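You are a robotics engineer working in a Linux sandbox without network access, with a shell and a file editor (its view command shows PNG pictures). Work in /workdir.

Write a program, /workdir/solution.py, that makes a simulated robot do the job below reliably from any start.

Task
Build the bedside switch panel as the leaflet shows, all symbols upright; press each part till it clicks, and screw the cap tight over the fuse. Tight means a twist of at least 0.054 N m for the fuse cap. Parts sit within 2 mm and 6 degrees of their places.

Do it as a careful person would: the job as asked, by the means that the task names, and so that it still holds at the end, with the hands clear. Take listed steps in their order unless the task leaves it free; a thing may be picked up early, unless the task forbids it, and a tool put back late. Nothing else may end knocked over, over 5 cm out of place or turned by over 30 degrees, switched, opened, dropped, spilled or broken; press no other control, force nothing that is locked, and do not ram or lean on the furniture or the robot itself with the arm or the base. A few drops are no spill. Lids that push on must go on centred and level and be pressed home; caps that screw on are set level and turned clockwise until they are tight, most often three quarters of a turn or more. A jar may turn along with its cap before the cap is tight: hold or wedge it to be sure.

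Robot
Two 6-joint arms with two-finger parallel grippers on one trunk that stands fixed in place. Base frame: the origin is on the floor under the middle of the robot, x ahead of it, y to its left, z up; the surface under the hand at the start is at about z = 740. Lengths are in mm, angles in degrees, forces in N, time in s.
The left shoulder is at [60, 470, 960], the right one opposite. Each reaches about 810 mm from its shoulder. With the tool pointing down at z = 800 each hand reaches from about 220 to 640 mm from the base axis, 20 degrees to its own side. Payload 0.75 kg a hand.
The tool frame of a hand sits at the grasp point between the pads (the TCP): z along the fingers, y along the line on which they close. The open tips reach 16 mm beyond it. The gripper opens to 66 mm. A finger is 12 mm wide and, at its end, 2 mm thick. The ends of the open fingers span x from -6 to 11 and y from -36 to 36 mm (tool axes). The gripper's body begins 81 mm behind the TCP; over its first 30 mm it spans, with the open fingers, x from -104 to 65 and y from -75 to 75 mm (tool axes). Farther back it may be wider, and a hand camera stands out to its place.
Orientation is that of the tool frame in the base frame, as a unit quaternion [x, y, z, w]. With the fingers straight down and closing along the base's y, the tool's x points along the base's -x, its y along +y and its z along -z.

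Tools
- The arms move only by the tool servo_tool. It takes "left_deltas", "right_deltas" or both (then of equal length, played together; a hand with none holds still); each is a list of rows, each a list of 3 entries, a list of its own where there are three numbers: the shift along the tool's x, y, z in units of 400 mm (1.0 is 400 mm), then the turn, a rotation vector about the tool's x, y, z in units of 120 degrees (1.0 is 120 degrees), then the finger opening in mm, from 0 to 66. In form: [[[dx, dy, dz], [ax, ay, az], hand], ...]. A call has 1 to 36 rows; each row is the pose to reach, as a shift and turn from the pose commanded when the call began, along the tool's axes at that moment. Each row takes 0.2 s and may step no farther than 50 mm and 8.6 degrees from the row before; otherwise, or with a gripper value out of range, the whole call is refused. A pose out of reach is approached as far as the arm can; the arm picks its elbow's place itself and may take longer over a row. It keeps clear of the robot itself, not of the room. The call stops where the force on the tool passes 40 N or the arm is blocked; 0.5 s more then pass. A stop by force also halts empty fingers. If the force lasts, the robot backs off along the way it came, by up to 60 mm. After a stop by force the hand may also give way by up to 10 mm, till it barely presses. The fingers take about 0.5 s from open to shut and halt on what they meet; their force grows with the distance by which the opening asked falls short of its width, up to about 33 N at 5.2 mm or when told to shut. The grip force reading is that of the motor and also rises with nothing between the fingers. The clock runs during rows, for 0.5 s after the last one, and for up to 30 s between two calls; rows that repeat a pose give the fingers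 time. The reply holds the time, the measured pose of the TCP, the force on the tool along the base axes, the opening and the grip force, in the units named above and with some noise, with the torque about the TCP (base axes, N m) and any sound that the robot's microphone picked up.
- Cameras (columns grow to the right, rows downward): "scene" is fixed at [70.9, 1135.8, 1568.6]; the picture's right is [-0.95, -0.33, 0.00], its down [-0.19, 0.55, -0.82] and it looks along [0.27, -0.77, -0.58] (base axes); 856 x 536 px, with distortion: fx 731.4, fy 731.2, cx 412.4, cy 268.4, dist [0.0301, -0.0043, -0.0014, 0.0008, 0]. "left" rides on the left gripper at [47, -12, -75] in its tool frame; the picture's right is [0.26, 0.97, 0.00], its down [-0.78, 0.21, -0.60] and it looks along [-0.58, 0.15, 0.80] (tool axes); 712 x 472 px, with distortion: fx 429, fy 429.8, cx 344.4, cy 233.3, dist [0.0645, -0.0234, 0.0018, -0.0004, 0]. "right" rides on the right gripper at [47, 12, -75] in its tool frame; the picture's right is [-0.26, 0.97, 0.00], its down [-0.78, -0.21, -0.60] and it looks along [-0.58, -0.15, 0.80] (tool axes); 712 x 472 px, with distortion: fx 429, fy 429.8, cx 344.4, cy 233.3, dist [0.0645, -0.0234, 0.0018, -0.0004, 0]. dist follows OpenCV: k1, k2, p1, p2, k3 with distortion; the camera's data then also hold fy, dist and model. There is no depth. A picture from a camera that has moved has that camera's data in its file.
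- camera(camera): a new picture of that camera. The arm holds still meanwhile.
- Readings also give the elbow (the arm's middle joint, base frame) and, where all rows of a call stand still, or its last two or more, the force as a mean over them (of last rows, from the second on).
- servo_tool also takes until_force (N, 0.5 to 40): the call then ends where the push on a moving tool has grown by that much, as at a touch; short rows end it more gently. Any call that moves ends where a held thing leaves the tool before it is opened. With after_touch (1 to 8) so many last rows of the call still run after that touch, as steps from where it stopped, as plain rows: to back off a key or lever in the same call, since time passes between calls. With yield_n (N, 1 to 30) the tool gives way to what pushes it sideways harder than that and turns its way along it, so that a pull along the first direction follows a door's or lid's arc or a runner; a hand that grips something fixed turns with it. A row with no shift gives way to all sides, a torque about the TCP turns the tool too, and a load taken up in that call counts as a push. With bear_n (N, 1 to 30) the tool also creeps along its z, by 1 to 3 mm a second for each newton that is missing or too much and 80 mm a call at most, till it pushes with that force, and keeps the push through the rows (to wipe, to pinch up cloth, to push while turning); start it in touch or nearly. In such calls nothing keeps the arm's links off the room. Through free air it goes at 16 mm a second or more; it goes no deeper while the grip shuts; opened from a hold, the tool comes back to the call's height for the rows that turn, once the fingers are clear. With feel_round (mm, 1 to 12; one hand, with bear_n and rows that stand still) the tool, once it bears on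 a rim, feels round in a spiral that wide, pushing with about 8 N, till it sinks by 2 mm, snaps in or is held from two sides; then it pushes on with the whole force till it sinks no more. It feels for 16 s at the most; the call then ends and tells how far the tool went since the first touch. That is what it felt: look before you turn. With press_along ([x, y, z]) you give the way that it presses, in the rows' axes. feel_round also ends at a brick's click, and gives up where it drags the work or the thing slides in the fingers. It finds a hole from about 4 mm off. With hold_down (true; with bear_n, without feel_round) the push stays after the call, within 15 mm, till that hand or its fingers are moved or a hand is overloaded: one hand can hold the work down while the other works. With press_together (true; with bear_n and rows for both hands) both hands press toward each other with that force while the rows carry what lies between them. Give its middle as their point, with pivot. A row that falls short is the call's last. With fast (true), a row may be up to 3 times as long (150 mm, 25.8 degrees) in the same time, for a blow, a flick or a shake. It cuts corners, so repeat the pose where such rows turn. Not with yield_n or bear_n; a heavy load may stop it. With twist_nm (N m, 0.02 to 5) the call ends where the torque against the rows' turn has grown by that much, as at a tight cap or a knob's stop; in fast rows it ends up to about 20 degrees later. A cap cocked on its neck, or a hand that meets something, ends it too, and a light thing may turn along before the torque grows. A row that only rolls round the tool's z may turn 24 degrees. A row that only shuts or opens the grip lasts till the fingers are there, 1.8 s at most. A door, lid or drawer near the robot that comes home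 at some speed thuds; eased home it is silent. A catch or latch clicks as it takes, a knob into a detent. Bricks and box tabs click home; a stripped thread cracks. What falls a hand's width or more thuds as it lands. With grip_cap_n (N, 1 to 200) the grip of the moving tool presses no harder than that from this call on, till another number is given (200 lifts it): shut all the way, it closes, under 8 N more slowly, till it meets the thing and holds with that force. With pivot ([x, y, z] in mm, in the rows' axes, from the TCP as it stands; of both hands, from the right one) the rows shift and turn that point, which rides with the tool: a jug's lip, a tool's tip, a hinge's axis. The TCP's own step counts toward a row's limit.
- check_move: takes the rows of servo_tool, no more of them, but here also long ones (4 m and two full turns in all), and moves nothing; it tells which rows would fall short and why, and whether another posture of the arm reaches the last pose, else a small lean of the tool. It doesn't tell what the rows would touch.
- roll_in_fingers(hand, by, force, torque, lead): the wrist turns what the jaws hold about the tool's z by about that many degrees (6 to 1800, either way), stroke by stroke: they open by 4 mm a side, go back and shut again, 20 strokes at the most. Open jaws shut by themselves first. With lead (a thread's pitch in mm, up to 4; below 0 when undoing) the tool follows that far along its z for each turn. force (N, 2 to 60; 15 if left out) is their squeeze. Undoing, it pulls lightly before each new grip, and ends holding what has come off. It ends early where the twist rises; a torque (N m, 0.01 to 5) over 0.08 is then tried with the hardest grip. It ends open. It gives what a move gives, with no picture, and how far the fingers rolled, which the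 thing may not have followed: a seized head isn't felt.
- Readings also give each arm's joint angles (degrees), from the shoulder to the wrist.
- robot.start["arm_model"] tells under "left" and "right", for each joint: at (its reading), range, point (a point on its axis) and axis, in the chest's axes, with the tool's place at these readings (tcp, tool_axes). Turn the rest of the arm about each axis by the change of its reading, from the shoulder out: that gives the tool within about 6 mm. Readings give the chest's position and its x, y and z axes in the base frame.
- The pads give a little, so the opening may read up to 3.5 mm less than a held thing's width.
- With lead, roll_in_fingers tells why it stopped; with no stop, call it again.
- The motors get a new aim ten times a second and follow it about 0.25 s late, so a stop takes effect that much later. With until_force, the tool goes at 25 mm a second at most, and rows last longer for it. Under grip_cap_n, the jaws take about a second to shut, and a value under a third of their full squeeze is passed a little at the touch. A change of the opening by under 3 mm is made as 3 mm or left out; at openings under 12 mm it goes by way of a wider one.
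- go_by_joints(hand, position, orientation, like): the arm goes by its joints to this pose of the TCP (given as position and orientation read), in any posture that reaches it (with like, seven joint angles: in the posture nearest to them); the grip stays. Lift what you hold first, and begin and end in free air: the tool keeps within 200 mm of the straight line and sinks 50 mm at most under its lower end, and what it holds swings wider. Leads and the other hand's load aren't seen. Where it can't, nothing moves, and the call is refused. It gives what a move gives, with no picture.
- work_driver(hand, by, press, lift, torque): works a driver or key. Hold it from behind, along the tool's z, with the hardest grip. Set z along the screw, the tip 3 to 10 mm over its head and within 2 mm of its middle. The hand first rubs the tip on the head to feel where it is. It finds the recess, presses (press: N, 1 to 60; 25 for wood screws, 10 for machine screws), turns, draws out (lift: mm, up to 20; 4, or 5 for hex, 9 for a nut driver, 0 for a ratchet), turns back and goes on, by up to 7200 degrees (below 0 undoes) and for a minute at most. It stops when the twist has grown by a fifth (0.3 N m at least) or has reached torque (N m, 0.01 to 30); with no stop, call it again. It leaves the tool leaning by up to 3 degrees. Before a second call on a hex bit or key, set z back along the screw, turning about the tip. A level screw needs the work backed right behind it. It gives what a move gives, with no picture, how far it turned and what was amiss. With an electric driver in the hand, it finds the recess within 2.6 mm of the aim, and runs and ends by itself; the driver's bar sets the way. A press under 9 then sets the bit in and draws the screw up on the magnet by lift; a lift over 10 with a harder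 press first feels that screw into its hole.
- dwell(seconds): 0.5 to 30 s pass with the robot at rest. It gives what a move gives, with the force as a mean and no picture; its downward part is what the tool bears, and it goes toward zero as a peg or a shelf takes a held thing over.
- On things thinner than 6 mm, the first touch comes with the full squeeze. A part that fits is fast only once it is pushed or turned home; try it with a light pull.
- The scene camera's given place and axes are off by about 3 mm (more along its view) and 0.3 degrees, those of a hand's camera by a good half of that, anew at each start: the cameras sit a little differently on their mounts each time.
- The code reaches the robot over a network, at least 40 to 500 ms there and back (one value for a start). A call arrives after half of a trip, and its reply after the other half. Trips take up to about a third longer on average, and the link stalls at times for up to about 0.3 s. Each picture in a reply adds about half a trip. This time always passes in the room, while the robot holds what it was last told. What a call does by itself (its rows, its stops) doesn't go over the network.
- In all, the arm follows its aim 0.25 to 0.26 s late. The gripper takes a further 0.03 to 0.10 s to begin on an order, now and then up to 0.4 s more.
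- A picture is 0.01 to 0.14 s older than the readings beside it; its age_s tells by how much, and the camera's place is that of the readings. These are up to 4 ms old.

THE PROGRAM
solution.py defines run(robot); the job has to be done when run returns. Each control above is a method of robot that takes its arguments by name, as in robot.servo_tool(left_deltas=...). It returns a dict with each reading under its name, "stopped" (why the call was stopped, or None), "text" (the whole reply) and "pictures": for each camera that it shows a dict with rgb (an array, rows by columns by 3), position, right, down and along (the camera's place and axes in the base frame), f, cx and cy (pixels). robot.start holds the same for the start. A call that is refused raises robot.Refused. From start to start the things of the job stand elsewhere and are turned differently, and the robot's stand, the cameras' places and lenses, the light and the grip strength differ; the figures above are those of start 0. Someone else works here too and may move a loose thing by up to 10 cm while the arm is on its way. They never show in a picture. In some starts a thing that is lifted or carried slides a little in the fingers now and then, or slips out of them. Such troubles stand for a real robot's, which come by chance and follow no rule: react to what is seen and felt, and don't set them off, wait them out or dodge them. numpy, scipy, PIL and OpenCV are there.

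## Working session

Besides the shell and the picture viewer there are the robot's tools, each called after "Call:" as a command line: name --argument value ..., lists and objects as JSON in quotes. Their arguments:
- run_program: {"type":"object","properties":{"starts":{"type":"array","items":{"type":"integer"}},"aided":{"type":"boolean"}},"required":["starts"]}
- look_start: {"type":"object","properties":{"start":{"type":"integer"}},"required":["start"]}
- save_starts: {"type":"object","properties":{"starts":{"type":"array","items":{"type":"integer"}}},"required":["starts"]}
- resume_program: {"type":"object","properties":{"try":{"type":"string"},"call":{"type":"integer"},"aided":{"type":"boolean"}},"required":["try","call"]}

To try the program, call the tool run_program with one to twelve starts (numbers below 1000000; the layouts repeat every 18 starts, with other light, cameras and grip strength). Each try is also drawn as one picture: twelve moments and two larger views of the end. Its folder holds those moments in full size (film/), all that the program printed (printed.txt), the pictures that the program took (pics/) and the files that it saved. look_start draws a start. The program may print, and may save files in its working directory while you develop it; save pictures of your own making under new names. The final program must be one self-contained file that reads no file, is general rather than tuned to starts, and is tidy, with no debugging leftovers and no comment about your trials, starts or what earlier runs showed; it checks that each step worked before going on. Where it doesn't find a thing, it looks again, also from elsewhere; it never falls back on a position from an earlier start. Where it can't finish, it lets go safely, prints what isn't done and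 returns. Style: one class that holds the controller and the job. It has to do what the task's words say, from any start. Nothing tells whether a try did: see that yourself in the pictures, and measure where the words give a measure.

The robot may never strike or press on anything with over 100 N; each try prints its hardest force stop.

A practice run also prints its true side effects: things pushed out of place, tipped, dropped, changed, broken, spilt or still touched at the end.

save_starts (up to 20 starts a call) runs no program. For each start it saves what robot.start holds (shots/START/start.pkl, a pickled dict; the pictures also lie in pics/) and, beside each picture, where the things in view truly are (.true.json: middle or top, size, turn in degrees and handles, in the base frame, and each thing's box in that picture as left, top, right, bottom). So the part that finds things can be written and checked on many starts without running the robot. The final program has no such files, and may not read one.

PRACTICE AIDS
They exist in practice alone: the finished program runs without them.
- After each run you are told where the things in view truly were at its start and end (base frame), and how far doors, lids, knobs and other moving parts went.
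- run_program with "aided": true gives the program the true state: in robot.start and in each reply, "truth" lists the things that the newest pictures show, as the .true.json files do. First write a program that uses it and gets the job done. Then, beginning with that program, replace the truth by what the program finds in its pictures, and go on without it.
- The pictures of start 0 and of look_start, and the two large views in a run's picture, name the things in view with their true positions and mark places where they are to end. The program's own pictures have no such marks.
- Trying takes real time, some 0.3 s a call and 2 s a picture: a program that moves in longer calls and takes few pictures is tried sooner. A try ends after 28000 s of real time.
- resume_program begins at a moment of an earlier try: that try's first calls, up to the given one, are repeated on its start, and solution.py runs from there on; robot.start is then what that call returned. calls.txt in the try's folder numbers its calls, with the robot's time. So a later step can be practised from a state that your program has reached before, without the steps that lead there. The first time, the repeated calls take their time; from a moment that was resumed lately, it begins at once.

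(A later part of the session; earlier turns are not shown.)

```bash
cd /workdir; cat src/l_job.py; cat src/k_handle.py
```

```text
    # ------------------------------------------------------------ fitting the parts

    def aim_at_seat(self, hand, seat):
        """The tool's pose with the held part in its seat, by one picture of both."""
        arm = self.arms[hand]
        picture = self.check_hold(hand)
        fit = self.fit(self.panel, [picture], NEAR, others=[arm.held], reach=7)
        if fit.count < 60:
            return self.panel.pose @ seat @ arm.grip
        if fit.share < 0.5:
            self.panel.checked = False
            raise Setback('the panel is not as it was')
        self.panel.pose = shift(*fit.pose[:2, 3], TABLE) @ turn('z', heading(fit.pose))
        return fit.pose @ seat @ arm.grip

    def short_of(self, hand, tool):
        """How far the fingertips are above where they would be with the tool at this pose."""
        return ((self.tool(hand) - tool) @ [0, 0, TIP, 1])[2]

    def enter(self, hand, seat):
        """Lowers the held part into the mouth of its seat, anew if it catches. Gives the tool's pose for the seat."""
        arm = self.arms[hand]
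        hover, *stages, inside = STAGES.get(arm.held.kind, STAGES['module'])
        self.travel(hand, shift(z=hover) @ self.panel.pose @ seat @ arm.grip)
        for x, y in ((0, 0), (0, 0), (1, 0), (-1, 0), (0, 1), (0, -1), (1, 1), (-1, -1)):
            self.heard.clear()
            tool = self.aim_at_seat(hand, seat @ shift(x, y))
            for height in stages:
                if not self.settle(hand, shift(z=height) @ tool, 0.6, 4, step=4) \
                        or self.short_of(hand, tool) > height + 3:
                    break
            else:
                self.slide(hand, shift(z=inside) @ tool, step=2.5, push=0)
                if self.short_of(hand, tool) < inside + 3.5:
                    return tool
            self.slide(hand, shift(z=hover - self.short_of(hand, tool)) @ self.tool(hand), step=10)
        raise Setback('it does not go in')

    def press(self, hand, tool, limit):
        """Presses down toward a pose, harder and harder up to a force, till something clicks. True if it did."""
        for push in range(2, 60, 7):
            if self.heard or not self.slide(hand, tool, push=-push * Z, step=4):
                break
            if not 0.4 * push - 4 < self.arms[hand].force[2] < limit:
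                break
        self.slide(hand, self.tool(hand), push=0)
        return bool(self.heard)

    def press_on(self, hand, point):
        """Presses on a point of the panel with the fingers shut. True if something clicked."""
        bearings, leans = (grid.ravel() for grid in np.meshgrid(np.arange(0, 360, 15), (-15, 0, 15, 25)))
        poses = tool_at(apply(self.panel.pose, np.array(point))[0], bearings, leans)
        cost = self.effort(hand, poses) + abs(self.angles(hand, poses) - self.arms[hand].q).sum(-1) / 300
        tool = poses[np.nanargmin(cost)]
        self.travel(hand, shift(z=22) @ tool)
        self.fingers(hand, 0)
        self.settle(hand, shift(z=10) @ tool, 1.2, 2, step=7)
        clicked = self.press(hand, tool, 40)
        self.slide(hand, shift(z=35) @ tool, step=15)
        return clicked

    def insert(self, thing, hand):
        """Fits the held part."""
        arm = self.arms[hand]
        seats = self.seats(thing, np.eye(4))
        poses = self.panel.pose @ seats @ arm.grip
        seat = seats[np.nanargmin(self.effort(hand, poses) + abs(self.angles(hand, poses) - arm.q).sum(-1) / 1000)]
        tool = self.enter(hand, seat)
        clicked = self.press(hand, tool, 29)
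        self.release(hand, arm.width + 10)
        thing.pose = self.panel.pose @ seat
        if not clicked and not self.press_on(hand, apply(seat, np.array([0, 0, thing.shape.corners[:, 2].max()]))[0]):
            raise Setback('it does not click')
        self.join(thing, seat)

    def join(self, thing, seat):
        """From now on the part is one with the panel."""
        thing.fitted = True
        added = [(colour, apply(seat, solid)) for colour, solid in thing.shape.solids]
        self.panel.shape = make_shape(*self.panel.shape.solids, *added, step=4)

    def install(self, thing):
        """Takes a part from where it lies to its seat, changing the grip on the table as often as need be."""
        if thing.pose is None:
            self.relocate(thing)
        for other in self.others(thing) if thing.kind in PLATES else []:
            if other.shape.radius < 50 and inside(centre(other), thing, 5):
                self.set_aside(other)
        for _ in range(5):
            plan = self.take(thing, lambda: self.plan(thing))
            if plan.spot is None:
                return self.insert(thing, plan.hand)
            self.put(plan.hand, plan.spot)
        raise Setback('no grip leads to its seat')

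    # ------------------------------------------------------------ the job

    def prepare(self):
        """Surveys the table, calibrates both arms on the big parts and finds the small ones."""
        big = [self.panel, self.part('frame'), self.part('cover')]
        pictures = self.survey('right') + self.survey('left')
        for thing in big:
            found = self.search(thing, pictures, (380, 700, -560, 560))
            if not found:
                raise Setback(f'the {thing.kind} is not to be seen')
            thing.pose = found[0][1]
        self.calibrate_by(pictures, big, rough=True)
        for hand, plate in (('left', big[1]), ('right', big[2])):
            pictures += self.views(hand, centre(plate), 235, ((-75, -10), (-25, 15), (25, -30), (75, -10)))
            pictures += self.views(hand, centre(self.panel), 270, ((0, -10),))
        for _ in range(2):
            good, share = self.calibrate_by(pictures, big)
        if share < 0.75 or min(sum(sighting.hand == hand for sighting in good) for hand in SIDE) < 6:
            raise Setback('the pictures do not agree')
        for kind in ('fuse', 'privacy', 'cooling', 'housekeeping', 'holder', *WIDE, 'light', 'lamp', 'charger', 'knob', 'cap'):
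            for thing in self.things:
                if thing.kind == kind:
                    self.find(thing, pictures, AREA)
        for thing, picture in product(self.parts, pictures):
            if thing.kind in WIDE and thing.pose is not None and not thing.known:
                self.read_face(thing, picture)
        for thing in self.parts:
            thing.known = thing.checked = False
        for thing in big:
            thing.checked = True
        self.carve(pictures)
        self.keep(good)

    def attempt(self, what, step, *arguments, tries=5):
        """Does a step, starting it again after a setback. False if it never worked."""
        for _ in range(tries):
            try:
                step(*arguments)
                return True
            except Setback as setback:
                print(f'{what}: {setback}')
                self.recover()
        return False

    def recover(self):
        """Empties the hands."""
        for hand, arm in self.arms.items():
            if arm.held:
                self.put_away(hand)

    def run(self):
        ready = bool(self.sightings) or self.attempt('survey', self.prepare, tries=3)
        ready = ready and (self.moored or self.attempt('base', self.bring_base))
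        for thing in self.parts:
            ready = ready and (thing.fitted or self.attempt(thing.kind, self.install, thing))
        for hand in SIDE:
            self.park(hand)
        left = [thing.kind for thing in self.parts if not thing.fitted]
        print('Not fitted: ' + ', '.join(left) if left else 'The panel is built.')


def run(robot):
    PanelBuilder(robot).run()
    # ------------------------------------------------------------ handling

    def observe(self, thing, pictures):
        """Updates a thing's pose from pictures taken near it. False if it isn't there."""
        if thing.kind == 'fuse' and not thing.fallen:
            return self.observe(self.block, pictures) and self.find_fuse(pictures)
        fit = self.fit_near(thing, pictures, thing.pose)
        if (thing.checked or thing.shape.radius > 50) and fit.share > 0.68 and fit.count > 20:
            thing.pose = fit.pose
        elif not self.find(thing, pictures, square(centre(thing), 20 + thing.shape.radius / 5), thing.fallen):
            return False
        self.clutter[spread(stamp([thing]), 12) > 0] = 0
        thing.checked = True
        if thing.kind in MARKS:
            self.read_face(thing, pictures[-1])
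        return True

    def nearer_hand(self, point):
        return min(SIDE, key=lambda hand: norm(point - shoulder(hand)))

    def inspect(self, thing, hand=None, turns=((-35, -10), (35, -20))):
        """Looks at a thing from near by."""
        pictures = self.views(hand or self.nearer_hand(centre(thing)), centre(thing), 150 + thing.shape.radius, turns)
        return bool(pictures) and self.observe(thing, pictures)

    def relocate(self, thing):
        """Looks for a thing round where it last was, then all over the table."""
        last, thing.pose, thing.checked = thing.pose, None, False
        if last is not None:
            point = np.r_[last[:2, 3], TABLE + 15]
            pictures = self.views(self.nearer_hand(point), point, 300, ((-45, -15), (0, -25), (45, -15)))
            if self.find(thing, pictures, square(point, 150), thing.fallen) and self.inspect(thing):
                return
        for skew in (25, -25):
            pictures = self.survey('left', skew) + self.survey('right', skew)
            if self.find(thing, pictures, AREA, thing.fallen) and self.inspect(thing):
                return
        thing.pose = None
        raise Setback('it is nowhere to be seen')

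    def peer(self, thing, hand, tool):
        """Takes the hand to where it sees what it is about to grip."""
        target = tool[:3, 3] + 12 * tool[:3, 2]
        poses = np.array([shift(*target) @ shift(*-tool[:3, 3]) @ tool @ shift(x=back, z=-away)
                          for away in (72, 90, 110, 135) for back in (12, -5)])
        fine = np.isfinite(self.effort(hand, poses, 66, self.terrain(), 8))
        self.travel(hand, poses[fine.argmax()] if fine.any() else shift(z=55) @ tool, 66)
        return self.snap(hand)

    def take(self, thing, choose):
        """Grips a thing as a plan has it, after a last look. Gives the plan."""
        plan = choose()
        for _ in range(4):
            hand, tool = plan.hand, thing.pose @ plan.grip
            if not self.observe(thing, [self.peer(thing, hand, tool)]):
                self.relocate(thing)
                plan = choose()
                continue
            if thing.pose is None:
                self.relocate(thing)
            plan = choose()
            if plan.spot is None and thing.kind in MODULES and not thing.known:
                self.inspect(thing, hand, [(self.random.uniform(-80, 80), self.random.choice([-25, 0, 15]))])
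                continue
            distance, angle = apart(tool, thing.pose @ plan.grip)
            if plan.hand == hand and distance < 25 and angle < 32:
                break
        else:
            raise Setback('it could not be made out')
        arm, tool = self.arms[hand], thing.pose @ plan.grip
        self.settle(hand, shift(z=14) @ tool @ shift(z=-14), 1.2, 2, opening=min(plan.width + 15, 66))
        if self.settle(hand, tool, 1.0, 3, step=6) and abs(self.fingers(hand, 0) - plan.width + 1) < 3.5:
            arm.held, arm.hold, arm.grip = thing, arm.width, inv(thing.pose) @ self.tool(hand)
            arm.grip = arm.grip @ shift(y=(inv(arm.grip) @ plan.grip)[1, 3])
            return plan
        self.release(hand, plan.width + 15)
        thing.checked = False
        raise Setback('the fingers missed it')

    def release(self, hand, opening=None, lift=45):
        """Opens the fingers and lifts the hand."""
        arm = self.arms[hand]
        arm.held = None
        self.fingers(hand, min(66, arm.width + 12 if opening is None else opening))
        self.slide(hand, shift(z=lift) @ self.tool(hand), step=15)

    def check_hold(self, hand):
        """Looks how the held part sits in the fingers. Gives the picture."""
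        arm, picture = self.arms[hand], self.snap(hand)
        thing, tool = arm.held, self.tool(hand)
        thing.pose = tool @ inv(arm.grip)
        fit = self.fit(thing, [picture], HELD, reach=7)
        if fit.share < 0.6:
            slips = [shift(x=x, z=z + 12) @ turn('y', angle) @ shift(z=-12)
                     for x, z, angle in product((-4, 0, 4), (0, 4), (-24, -12, 0, 12, 24))]
            fit = max([fit] + [self.fit(thing, [picture], HELD, tool @ slip @ inv(arm.grip)) for slip in slips],
                      key=lambda fit: fit.share)
        if fit.share > 0.45 and fit.count > 20:
            thing.pose, arm.grip = fit.pose, inv(fit.pose) @ tool
        return picture

    def put(self, hand, pose):
        """Sets the held part down at a pose on the table."""
        arm = self.arms[hand]
        thing = arm.held
        self.travel(hand, shift(z=22) @ pose @ arm.grip)
        self.check_hold(hand)
        tool = pose @ arm.grip
        tool[2, 3] += max(0, 0.5 - lowest(tool, finger_points(arm.width), stamp([])))
        self.settle(hand, shift(z=6) @ tool, 1.5, 2, step=10)
        self.slide(hand, tool, step=3)
        thing.pose = shift(*(self.tool(hand) - tool)[:2, 3]) @ pose
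        self.release(hand)

    def put_away(self, hand):
        """Sets the held part down wherever that can be done with the grip that it has."""
        arm = self.arms[hand]
        terrain = self.terrain(arm.held)
        poses, drawback = self.places(arm.held, terrain)
        ways = Record(poses=arm.grip[None], widths=np.array([arm.width]))
        cost = self.grip_efforts(arm.held, ways, poses, terrain)[list(SIDE).index(hand), :, 0] + drawback
        if not np.isfinite(cost).any():
            raise Setback('there is no place for it')
        self.put(hand, poses[cost.argmin()])

    def set_aside(self, thing):
        plan = self.take(thing, lambda: self.plan(thing, aside=True))
        self.put(plan.hand, plan.spot)

    def plan_drag(self):
        """The grip on a wall of the base from which a straight pull, which lets it swing, ends nearest to its berth."""
        ways, terrain = grips('base'), self.terrain(self.panel)
        points = ways.poses[:, :3, 3] * [1, 1, 0]
        way = [np.tile(self.panel.pose, (len(points), 1, 1))]
        pull = (apply(self.berth, points) - apply(self.panel.pose, points)) / 24
        for _ in range(24):
            lever = np.einsum('nij,nj->ni', way[-1][:, :3, :3], points)
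            swing = np.degrees(np.cross(lever, pull)[:, 2] / (BASE_SWING ** 2 + norm(lever, axis=1) ** 2))
            way.append(shift(*pull.T) @ way[-1] @ shift(*points.T) @ turn('z', swing) @ shift(*-points.T))
        way = np.array(way)
        tools = way @ ways.poses
        cost = apart(way[-1], self.berth)[1] / 5 + 0.1 * self.crossings(way[::4], terrain.heights > 0).sum(0)
        cost = cost + [self.effort(hand, tools[::12], 19, terrain).sum(0) for hand in SIDE]
        side, index = np.unravel_index(cost.argmin(), cost.shape)
        if not np.isfinite(cost.min()):
            raise Setback('no hand reaches the base')
        return Record(hand=list(SIDE)[side], grip=ways.poses[index], width=4, spot=way[1:, index])

    def clear_lane(self):
        """Sets aside the small parts that the base would run into."""
        for _ in self.parts:
            way = self.plan_drag().spot
            way = [Record(shape=self.panel.shape, pose=pose) for pose in (*way[::2], *line(way[-1], self.berth, 15, 5))]
            self.lane |= spread(stamp(way), 12) > 0
            blocking = [thing for thing in self.others(self.panel)
                        if thing.kind in SMALL and self.lane[stamp([thing]) > 0].any()]
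            if not blocking:
                break
            self.set_aside(max(blocking, key=lambda thing: abs(centre(thing)[1])))

    def bring_base(self):
        """Pulls the base to where both hands can work on it."""
        if self.panel.pose is None:
            self.relocate(self.panel)
        if self.berth is None:
            self.berth = self.choose_berth()
        for _ in range(5):
            self.clear_lane()
            plan = self.take(self.panel, self.plan_drag)
            hand, grip = plan.hand, self.arms[plan.hand].grip
            self.follow(hand, self.angles(hand, plan.spot @ grip))
            self.settle(hand, plan.spot[-1] @ grip, 3, 2)
            self.panel.pose, self.panel.checked = plan.spot[-1], False
            self.release(hand)
            if not self.inspect(self.panel, hand):
                self.relocate(self.panel)
            distance, angle = apart(self.panel.pose, self.berth)
            efforts = self.berth_efforts(np.array([self.panel.pose, self.berth]))
            if distance < 25 and angle < 15 and efforts[0] < efforts[1] + 1.5:
                break
        else:
            raise Setback('it does not come to its place')
        pictures = [picture for hand in (hand, self.other(hand)) for distance, angle, lean in PANEL_VIEWS
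                    for picture in self.views(hand, centre(self.panel), distance, [(angle, lean)])]
        good, share = self.calibrate_by(pictures, [self.panel])
        if share < 0.6:
            raise Setback('the pictures of it do not agree')
        self.keep(good)
        self.berth, self.moored, self.lane[:] = None, True, False
```

```bash
cd /workdir; cat src/a_geometry.py src/b_shapes.py
```

```text
"""Builds the bedside switch panel with two arms and their hand cameras."""
import re
from functools import cache
from itertools import product
from types import SimpleNamespace as Record

import cv2
import numpy as np
from numpy.linalg import inv, norm
from scipy import ndimage
from scipy.optimize import least_squares
from scipy.spatial import ConvexHull
from scipy.spatial.transform import Rotation

# ---------------------------------------------------------------- geometry (mm, degrees, N)

TABLE = 740.0
X, Y, Z = np.eye(3)


def shift(x=0.0, y=0.0, z=0.0):
    """Translation as a 4 x 4 pose; arrays give a stack of poses."""
    offset = np.stack(np.broadcast_arrays(x, y, z), -1)
    pose = np.tile(np.eye(4), offset.shape[:-1] + (1, 1))
    pose[..., :3, 3] = offset
    return pose


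def turn(axis, angle):
    """Rotation about 'x', 'y' or 'z' as a 4 x 4 pose; arrays give a stack of poses."""
    i, j = {'x': (1, 2), 'y': (2, 0), 'z': (0, 1)}[axis]
    angle = np.radians(angle)
    pose = np.tile(np.eye(4), np.shape(angle) + (1, 1))
    pose[..., i, i] = pose[..., j, j] = np.cos(angle)
    pose[..., j, i] = np.sin(angle)
    pose[..., i, j] = -np.sin(angle)
    return pose


def from_vector(vector):
    """Pose from a shift and a rotation vector."""
    pose = shift(*vector[:3])
    pose[:3, :3] = Rotation.from_rotvec(vector[3:], degrees=True).as_matrix()
    return pose


def to_vector(pose):
    spin = Rotation.from_matrix(pose[..., :3, :3]).as_rotvec(degrees=True)
    return np.concatenate([pose[..., :3, 3], spin], -1)


def apply(pose, points):
    return points @ np.swapaxes(pose[..., :3, :3], -1, -2) + pose[..., None, :3, 3]


def between(first, second, share):
    """The pose that lies this share of the straight way from one pose to another."""
    return first @ from_vector(to_vector(inv(first) @ second) * share)


def apart(first, second):
    """Distance and angle between two poses."""
    step = to_vector(inv(first) @ second)
    return norm(step[..., :3], axis=-1), norm(step[..., 3:], axis=-1)


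def line(first, second, step, swing=7.0):
    """Poses on the straight way from one pose to another, no more than a step and a swing apart."""
    distance, angle = apart(first, second)
    count = int(max(distance / step, angle / swing)) + 1
    return np.array([between(first, second, (k + 1) / count) for k in range(count)])


def heading(pose):
    return np.degrees(np.arctan2(pose[..., 1, 0], pose[..., 0, 0]))


def wrap(angle):
    return (angle + 180) % 360 - 180


def unit(vectors):
    return vectors / (norm(vectors, axis=-1, keepdims=True) + 1e-9)


# ---------------------------------------------------------------- the arms

SIDE = {'left': 1, 'right': -1}
UPPER_ARM, FOREARM, WRIST, TIP = (60.0, 0.0, 300.0), 300.0, 199.8, 16.0
JOINT_RANGE = np.array([[-110, -60, 22, -135, 12, -170], [110, 66, 172, 135, 121, 170]])
ERROR_SPREAD = np.array([1, 0.7, 0.7, 3, 3, 3, 0.1, 10, 6, 3, 2, 2, 2, 0.2, 0.2, 0.2])
JOINT_GIVE = np.array([0.2, 0.23, 0.22, 0.4, 0.4, 0.4])  # degrees per N m


def shoulder(hand):
    return np.array([60.0, 470.0 * SIDE[hand], 960.0])


def link_poses(hand, q):
    """Poses of the six joints and of the tool for joint angles q."""
    s, q = -SIDE[hand], np.moveaxis(q, -1, 0)
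    steps = [shift(*shoulder(hand)) @ turn('z', s * q[0]), turn('y', q[1]),
             shift(*UPPER_ARM) @ turn('y', q[2] - 90), shift(FOREARM) @ turn('x', s * q[3]),
             turn('y', q[4]), turn('x', s * q[5]), turn('y', 90) @ shift(z=WRIST)]
    for k in range(1, 7):
        steps[k] = steps[k - 1] @ steps[k]
    return steps


def forward(hand, q):
    return link_poses(hand, q)[-1]


def inverse(hand, pose):
    """Joint angles for a tool pose (elbow up, wrist bent down); NaN where it is too far."""
    s = -SIDE[hand]
    wrist = pose[..., :3, 3] - WRIST * pose[..., :3, 2] - shoulder(hand)
    span, upper, crank = norm(wrist, axis=-1), norm(UPPER_ARM), np.arctan2(UPPER_ARM[0], UPPER_ARM[2])
    with np.errstate(invalid='ignore'):
        lift = np.arccos((upper ** 2 + span ** 2 - FOREARM ** 2) / (2 * upper * span))
        bend = np.arccos((upper ** 2 + FOREARM ** 2 - span ** 2) / (2 * upper * FOREARM))
    q1 = np.degrees(np.arctan2(wrist[..., 1], wrist[..., 0]))
    q2 = 90 - np.degrees(np.arcsin(wrist[..., 2] / span) + lift + crank)
    q3 = 180 - np.degrees(bend - crank)
    rest = turn('y', 90 - q2 - q3) @ turn('z', -q1) @ pose @ turn('y', -90)
    q4 = np.degrees(np.arctan2(rest[..., 1, 0], -rest[..., 2, 0]))
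    q5 = np.degrees(np.arccos(np.clip(rest[..., 0, 0], -1, 1)))
    q6 = np.degrees(np.arctan2(rest[..., 0, 1], rest[..., 0, 2]))
    return np.stack([s * q1, q2, q3, s * q4, q5, s * q6], -1)


def levers(hand, q):
    """Joint torques (N m) for each newton on the fingertips, 6 x 3."""
    links = link_poses(hand, q)
    tip = links[6][:3, 3] + TIP * links[6][:3, 2]
    s = -SIDE[hand]
    axes = [s * Z, Y, Y, s * X, Y, s * X]
    return np.array([np.cross(link[:3, :3] @ axis, tip - link[:3, 3]) for link, axis in zip(links, axes)]) / 1000


def weight_torques(q):
    """Rough torques (N m) of the arm's own weight at the shoulder and the elbow."""
    upper, fore = np.radians(q[..., 1]), np.radians(q[..., 1] + q[..., 2] - 90)
    hand = np.cos(fore) * np.cos(np.radians(q[..., 4])) \
        - np.sin(fore) * np.sin(np.radians(q[..., 4])) * np.cos(np.radians(q[..., 3]))
    elbow = 4.4 * np.cos(fore) + 0.75 * hand
    return elbow + 7.9 * np.sin(upper) + 1.6 * np.cos(upper), elbow


def joint_lag(q):
    """Middle and half width of the band in which an aim leaves a joint standing at q."""
    at_shoulder, at_elbow = weight_torques(q)
    return (np.array([0, -0.128 * at_shoulder, -0.07 * at_elbow, 0, -0.13, 0]),
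            np.array([0.16, 0.3 + 0.055 * abs(at_shoulder), 0.36, 0.15, 0.21, 0.18]))


def true_tool(hand, errors, q):
    """Where the tool truly is at the read angles q. errors: joint zeros, elbow sag, shoulder shift."""
    q = q + errors[:6]
    q[..., 2] += errors[6] * (weight_torques(q)[1] - 4)
    return shift(*errors[7:10]) @ forward(hand, q)


def read_angles(hand, errors, pose):
    """The joint readings at which the tool truly has this pose."""
    q = inverse(hand, shift(*-errors[7:10]) @ pose)
    q[..., 2] -= errors[6] * (weight_torques(q)[1] - 4)
    return q - errors[:6]


def tool_at(tip, bearing, lean=0.0):
    """Tool pose with its fingertips at a point and its camera toward a bearing; lean lowers the camera."""
    return shift(*np.moveaxis(np.asarray(tip, float), -1, 0)) @ turn('z', bearing) @ turn('x', 180) \
        @ turn('y', -np.asarray(lean)) @ shift(z=-TIP)

# ---------------------------------------------------------------- shapes: unions of convex solids


def outline(width, length, corner=0.0, at=(0, 0)):
    """Corners of a rectangle, cut off by this much."""
    return [(at[0] + sx * (width / 2 - dx), at[1] + sy * (length / 2 - dy))
            for sx in (-1, 1) for sy in (-1, 1) for dx, dy in {(corner, 0), (0, corner)}]


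def circle(radius, at=(0, 0)):
    angle = np.arange(12) * np.pi / 6
    return np.add(at, 1.02 * radius * np.c_[np.cos(angle), np.sin(angle)])


def prism(points, *levels):
    return np.array([(x, y, z) for x, y in points for z in levels], float)


def box(x, y, z):
    return prism([(a, b) for a in x for b in y], *z)


def walls(width, length, corner, inner_x, inner_y, z):
    """Four solids round a rectangular hole."""
    outer = outline(width, length, corner)
    ends = [[p for p in outer if p[0] * s > 0] + [(s * inner_x, -length / 2), (s * inner_x, length / 2)]
            for s in (-1, 1)]
    return [prism(end, *z) for end in ends] + \
           [box((-inner_x, inner_x), (s * inner_y, s * length / 2), z) for s in (-1, 1)]


def make_shape(*groups, step=2.5):
    """A shape from (colour, solid, ...) groups: its planes, its corners and points along its edges."""
    solids = [(colour, solid) for colour, *members in groups for solid in members]
    planes, edges = np.tile([0, 0, 1e-6, -1.0], (len(solids), 14, 1)), []
    for k, (_, corners) in enumerate(solids):
        hull = ConvexHull(corners)
        own = hull.equations[np.unique(hull.equations.round(3), axis=0, return_index=True)[1]]
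        planes[k, :len(own)] = own
        for i, j in zip(*np.nonzero(hull.neighbors > np.arange(len(hull.simplices))[:, None])):
            first, second = hull.equations[[i, hull.neighbors[i, j]], :3]
            start, end = corners[np.delete(hull.simplices[i], j)]
            if first @ second < 0.999 and norm(end - start) > 1.2:
                count = max(1, int(norm(end - start) / step))
                edges += [(start + (end - start) * (n + 0.5) / count, (end - start) / norm(end - start), first, second)
                          for n in range(count)]
    points, along, first, second = np.moveaxis(np.array(edges), 1, 0)
    filled = sum(depth_in(planes, points + 0.2 * (a * first + b * second)) > 0.001 for a, b in ((1, -1), (-1, 1), (1, 1)))
    keep = filled % 2 == 0  # an outer or an inner edge, not a mere joint between two solids
    corners = np.vstack([solid for _, solid in solids])
    return Record(solids=solids, planes=planes, corners=corners, middle=(corners.min(0) + corners.max(0)) / 2,
                  radius=norm(np.ptp(corners, axis=0)) / 2, points=points[keep], along=along[keep],
                  faces=np.stack([first, second], 1)[keep])


def depth_in(planes, points):
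    """How deep the points lie in the solids; below zero about how far outside."""
    return -(points @ planes[:, :, :3].reshape(-1, 3).T + planes[:, :, 3].ravel()) \
        .reshape(len(points), len(planes), -1).max(2).min(1)


def cast(planes, origins, ways, shrink=0.0):
    """How far each ray runs till it enters each solid (inf if it does not)."""
    height = np.einsum('spk,nk->nsp', planes[..., :3], origins) + planes[..., 3] + shrink
    rate = np.einsum('spk,nk->nsp', planes[..., :3], ways) + 1e-9
    enter = np.where(rate < 0, -height / rate, 0).max(2)
    leave = np.where(rate > 0, -height / rate, np.inf).min(2)
    return np.where(enter < leave, enter, np.inf)


PITCH, ROW, FACE = 22.5, 35.0, 30.8
BASE_SWING = 120.0  # about how far from its middle the table's friction holds the base


def module_shape(width, colour, *extra):
    body = np.vstack([prism(outline(width - 6.3, 36.2), 0), prism(outline(width - 2.5, 40), 2.5, 21)])
    return make_shape(('dark', body), (colour, prism(outline(width, 44.8), 21, FACE)), *extra)


def switch_shape(colour):
    rocker = np.vstack([prism(outline(19.7, 41.8), FACE), box((-9.85, 9.85), [-20.9], [FACE + 3.9]),
                        box((-9.85, 9.85), [20.9], [FACE + 0.7])])
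    return module_shape(21.8, colour, (colour, rocker))


def frame_shape():
    z = (5, 10.6)
    bars = [box((s * (x - 1), s * (x + 1)), (s * 14.5, s * 55.5), z) for s in (-1, 1) for x in (-45, -22.5, 0, 22.5)]
    arrow = prism([(-12, -58.5), (12, -58.5), (0, -72)], 10.6, 10.9)
    lips = [box((-60, 60), (s * 65, s * 67), (0, 5)) for s in (-1, 1)]
    return make_shape(('slate', *walls(198, 148, 3, 66.5, 55.5, z), box((-66.5, 66.5), (-14.5, 14.5), z), *bars, *lips),
                      ('yellow', arrow), step=6)


def cover_shape():
    return make_shape(('gold', *walls(206, 156, 4, 68.5, 58.25, (4, 9.6)), box((-68.5, 68.5), (-11.75, 11.75), (4, 9.6)),
                       *walls(206, 156, 4, 99, 75, (0, 4))), step=6)


def base_shape():
    gland = apply(shift(0, -74, 31) @ turn('x', 90), prism(circle(11), 0, 13))
    return make_shape(('brown', prism(outline(216, 172, 2), 0, 15.5)), ('black', gland),
                      ('cream', *walls(198, 148, 3, 95, 70, (15.5, 52)), box((-95, 95), (-70, 70), (15.5, 19))), step=6)


SHAPES = {
    'base': base_shape(), 'frame': frame_shape(), 'cover': cover_shape(),
    'block': make_shape(('wood', prism(outline(64, 112), 0, 10)), step=5),
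    'light': switch_shape('white'), 'lamp': switch_shape('grey'), 'cooling': switch_shape('blue'),
    'privacy': switch_shape('red'), 'housekeeping': switch_shape('green'),
    'charger': module_shape(21.8, 'sooty'), 'socket': module_shape(44.5, 'white'),
    'holder': module_shape(21.8, 'yellow', ('yellow', prism(circle(5.5), FACE, 36))),
    'regulator': module_shape(44.5, 'white', ('white', prism(circle(3), FACE, 42))),
    'knob': make_shape(('steel', prism(circle(12), 0, 15))),
    'cap': make_shape(('black', prism(circle(9), 0, 19))),
    'fuse': make_shape(('steel', prism(circle(2.5), 0, 25))),
}

NARROW = ('light', 'lamp', 'cooling', 'privacy', 'housekeeping', 'charger', 'holder')
WIDE, ROUND, PLATES = ('socket', 'regulator'), ('knob', 'cap', 'fuse'), ('frame', 'cover')
MODULES, FLOORS = NARROW + WIDE, PLATES + ('block',)
SMALL = MODULES + ('knob', 'cap')


def new_thing(kind, seat=None, pose=None):
    """pose: where it is believed to be; checked: seen from near by; known: its face has been read."""
    return Record(kind=kind, shape=SHAPES[kind], seat=seat, pose=pose, checked=False, known=False, fallen=False,
                  fitted=False)


def centre(thing):
    return apply(thing.pose, thing.shape.middle)[0]


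def resting(shape, tilt):
    """The pose in which a shape, tilted so, lies on a level top, centred over the origin."""
    return shift(*-apply(tilt, shape.middle)[0, :2], -apply(tilt, shape.corners)[:, 2].min()) @ tilt


def rests(thing, odd=False):
    """The ways in which a thing may be lying; odd adds those after a fall."""
    tilts = [np.eye(4)]
    if thing.kind in NARROW + ('knob', 'cap') or odd and thing.kind in WIDE + ROUND:
        tilts.append(turn('y', -90 if thing.kind in ROUND else -86))
    if odd and thing.kind in MODULES:
        tilts += [turn('x', 86), turn('x', 180)]
    if thing.kind == 'knob':
        tilts.append(turn('y', -35))
    return [resting(thing.shape, tilt) for tilt in tilts]


def top_view(shape, pose, xs, ys):
    """Height and solid number of a shape's top over a grid; the height is -inf beside it."""
    origins = np.stack(np.meshgrid(xs, ys, [2000.0], indexing='ij'), -1).reshape(-1, 3)
    hits = cast(shape.planes, apply(inv(pose), origins), np.tile(-pose[2, :3], (len(origins), 1)))
    return (2000 - hits.min(1)).reshape(len(xs), -1), hits.argmin(1).reshape(len(xs), -1)


def overlap(first, second):
    """Whether two things would share their room."""
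    return any(depth_in(b.shape.planes, apply(inv(b.pose) @ a.pose, (a.shape.middle + a.shape.corners) / 2)).max() > 0
               for a, b in ((first, second), (second, first)))


def inside(point, thing, margin):
    """Whether a point lies over the outline of a level thing."""
    return (abs(apply(inv(thing.pose), point)[0, :2]) < thing.shape.corners[:, :2].max(0) + margin).all()


def grips(kind):
    """Ways to hold a part: the tool's pose on it, the width between the fingers, and whether it can be fitted so."""
    ways = []
    if kind == 'base':
        for side, along, bearing, lean in product(range(4), range(-78, 79, 13), (0, 180), (0, -18, 18, 33)):
            if abs(along) < (80, 55)[side % 2] and (side or abs(along) > 25):
                tip = [along, (-72, -97)[side % 2], 38]
                ways.append((turn('z', 90 * side) @ tool_at(tip, bearing, lean), 4, False))
    elif kind in PLATES:
        depth, width = (4.5, 29) if kind == 'frame' else (5.8, 23.5)
        for along, bearing, lean in product((-33.75, -11.25, 11.25, 33.75), (0, 180), (0, -12, 12, -24, 24)):
            ways.append((tool_at([along, 0, depth], bearing, lean), width, abs(lean) < 20))
    elif kind in MODULES:
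        for spin, tilt, bearing in product((0, 90), (0, 10, 20, 30, 41, 46, 65, 86, 110, 135, 180), (0, 180)):
            for sign in (1, -1)[:1 + (0 < tilt < 180)]:
                height, beyond = (26 + tilt / 12, 2) if tilt <= 30 else (26, 3 if tilt % 90 < 60 else 5)
                pose = shift(z=height) @ turn('z', spin) @ turn('y', sign * tilt) @ tool_at(-beyond * Z, bearing)
                ways.append((pose, 21.8 if spin and kind in NARROW else 44.8, not spin and tilt <= 30))
    else:
        width, _, length = np.ptp(SHAPES[kind].corners, axis=0) / [1.02, 1, 1]
        height, steepest = {'knob': (8.5, 25), 'cap': (11, 0), 'fuse': (21, 15)}[kind]
        for spin, tilt, beyond in product(range(0, 360, 30), (0, 12, 25, 45, 68, 90, 135, 180), (4, 1.5)):
            for sign in (1, -1)[:1 + (0 < tilt < 180)]:
                pose = shift(z=height) @ turn('z', spin) @ turn('y', sign * tilt) @ tool_at(-beyond * Z, 0)
                ways.append((pose, width, tilt <= steepest and beyond > 2))
        for bearing in (90, 270):
            ways.append((shift(z=length / 2) @ turn('y', 90) @ tool_at(-Z, bearing), length, False))
    poses, widths, fits = map(np.array, zip(*ways))
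    return Record(poses=poses, widths=widths, fits=fits)


# ---------------------------------------------------------------- the leaflet


def slot(column, row, above=0.0):
    return shift((column - 2.5) * PITCH, row * ROW, 36.6 + above)


LEAFLET = [('frame', shift(z=47)), ('light', slot(0, 1)), ('light', slot(1, 1)), ('lamp', slot(2, 1)),
           ('cooling', slot(3, 1)), ('regulator', slot(4.5, 1)), ('socket', slot(0.5, -1)), ('charger', slot(2, -1)),
           ('privacy', slot(3, -1)), ('housekeeping', slot(4, -1)), ('holder', slot(5, -1)), ('cover', shift(z=53.6)),
           ('fuse', slot(5, -1, 22)), ('cap', slot(5, -1, 31)), ('knob', slot(4.5, 1, 31.5))]

# Heights over its seat at which a part is looked at, is lined up, and must have gone in.
STAGES = {'frame': (22, 9, 2), 'module': (44, 37, 24, 12), 'cover': (30, 20, 9), 'fuse': (30, 21, 10),
          'cap': (22, 9, 2), 'knob': (24, 13, 4)}

# What tells a part and which way is up: how its marks stand out in tone, their radius, and their places.
DARKER, LIGHTER, YELLOWER = -Z, Z, -Y
MARKS = {'light': (YELLOWER, 3, [(0, 7.8, 32.4)]), 'lamp': (DARKER, 3, [(0, 10, 32.4)]),
         'cooling': (LIGHTER, 3, [(0, 7.3, 32.4)]), 'privacy': (LIGHTER, 5.5, [(0, 7.5, 32.4)]),
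         'housekeeping': (LIGHTER, 5, [(0, 7.5, 32.4)]), 'charger': (LIGHTER, 3, [(0, 11.5, FACE)]),
         'holder': (DARKER, 2.5, [(0, -15.5, FACE)]),
         'socket': (DARKER, 2.2, [(0, 12.5, FACE), (-9.6, -9, FACE), (9.6, -9, FACE)]),
         'regulator': (DARKER, 1.5, [(0, 17.9, FACE), (13.7, 11.5, FACE), (17.6, -3.1, FACE)]),
         'knob': (DARKER, 2.5, [(0, 0, 0)]), 'cap': (DARKER, 3.5, [(0, 0, 0)])}
```

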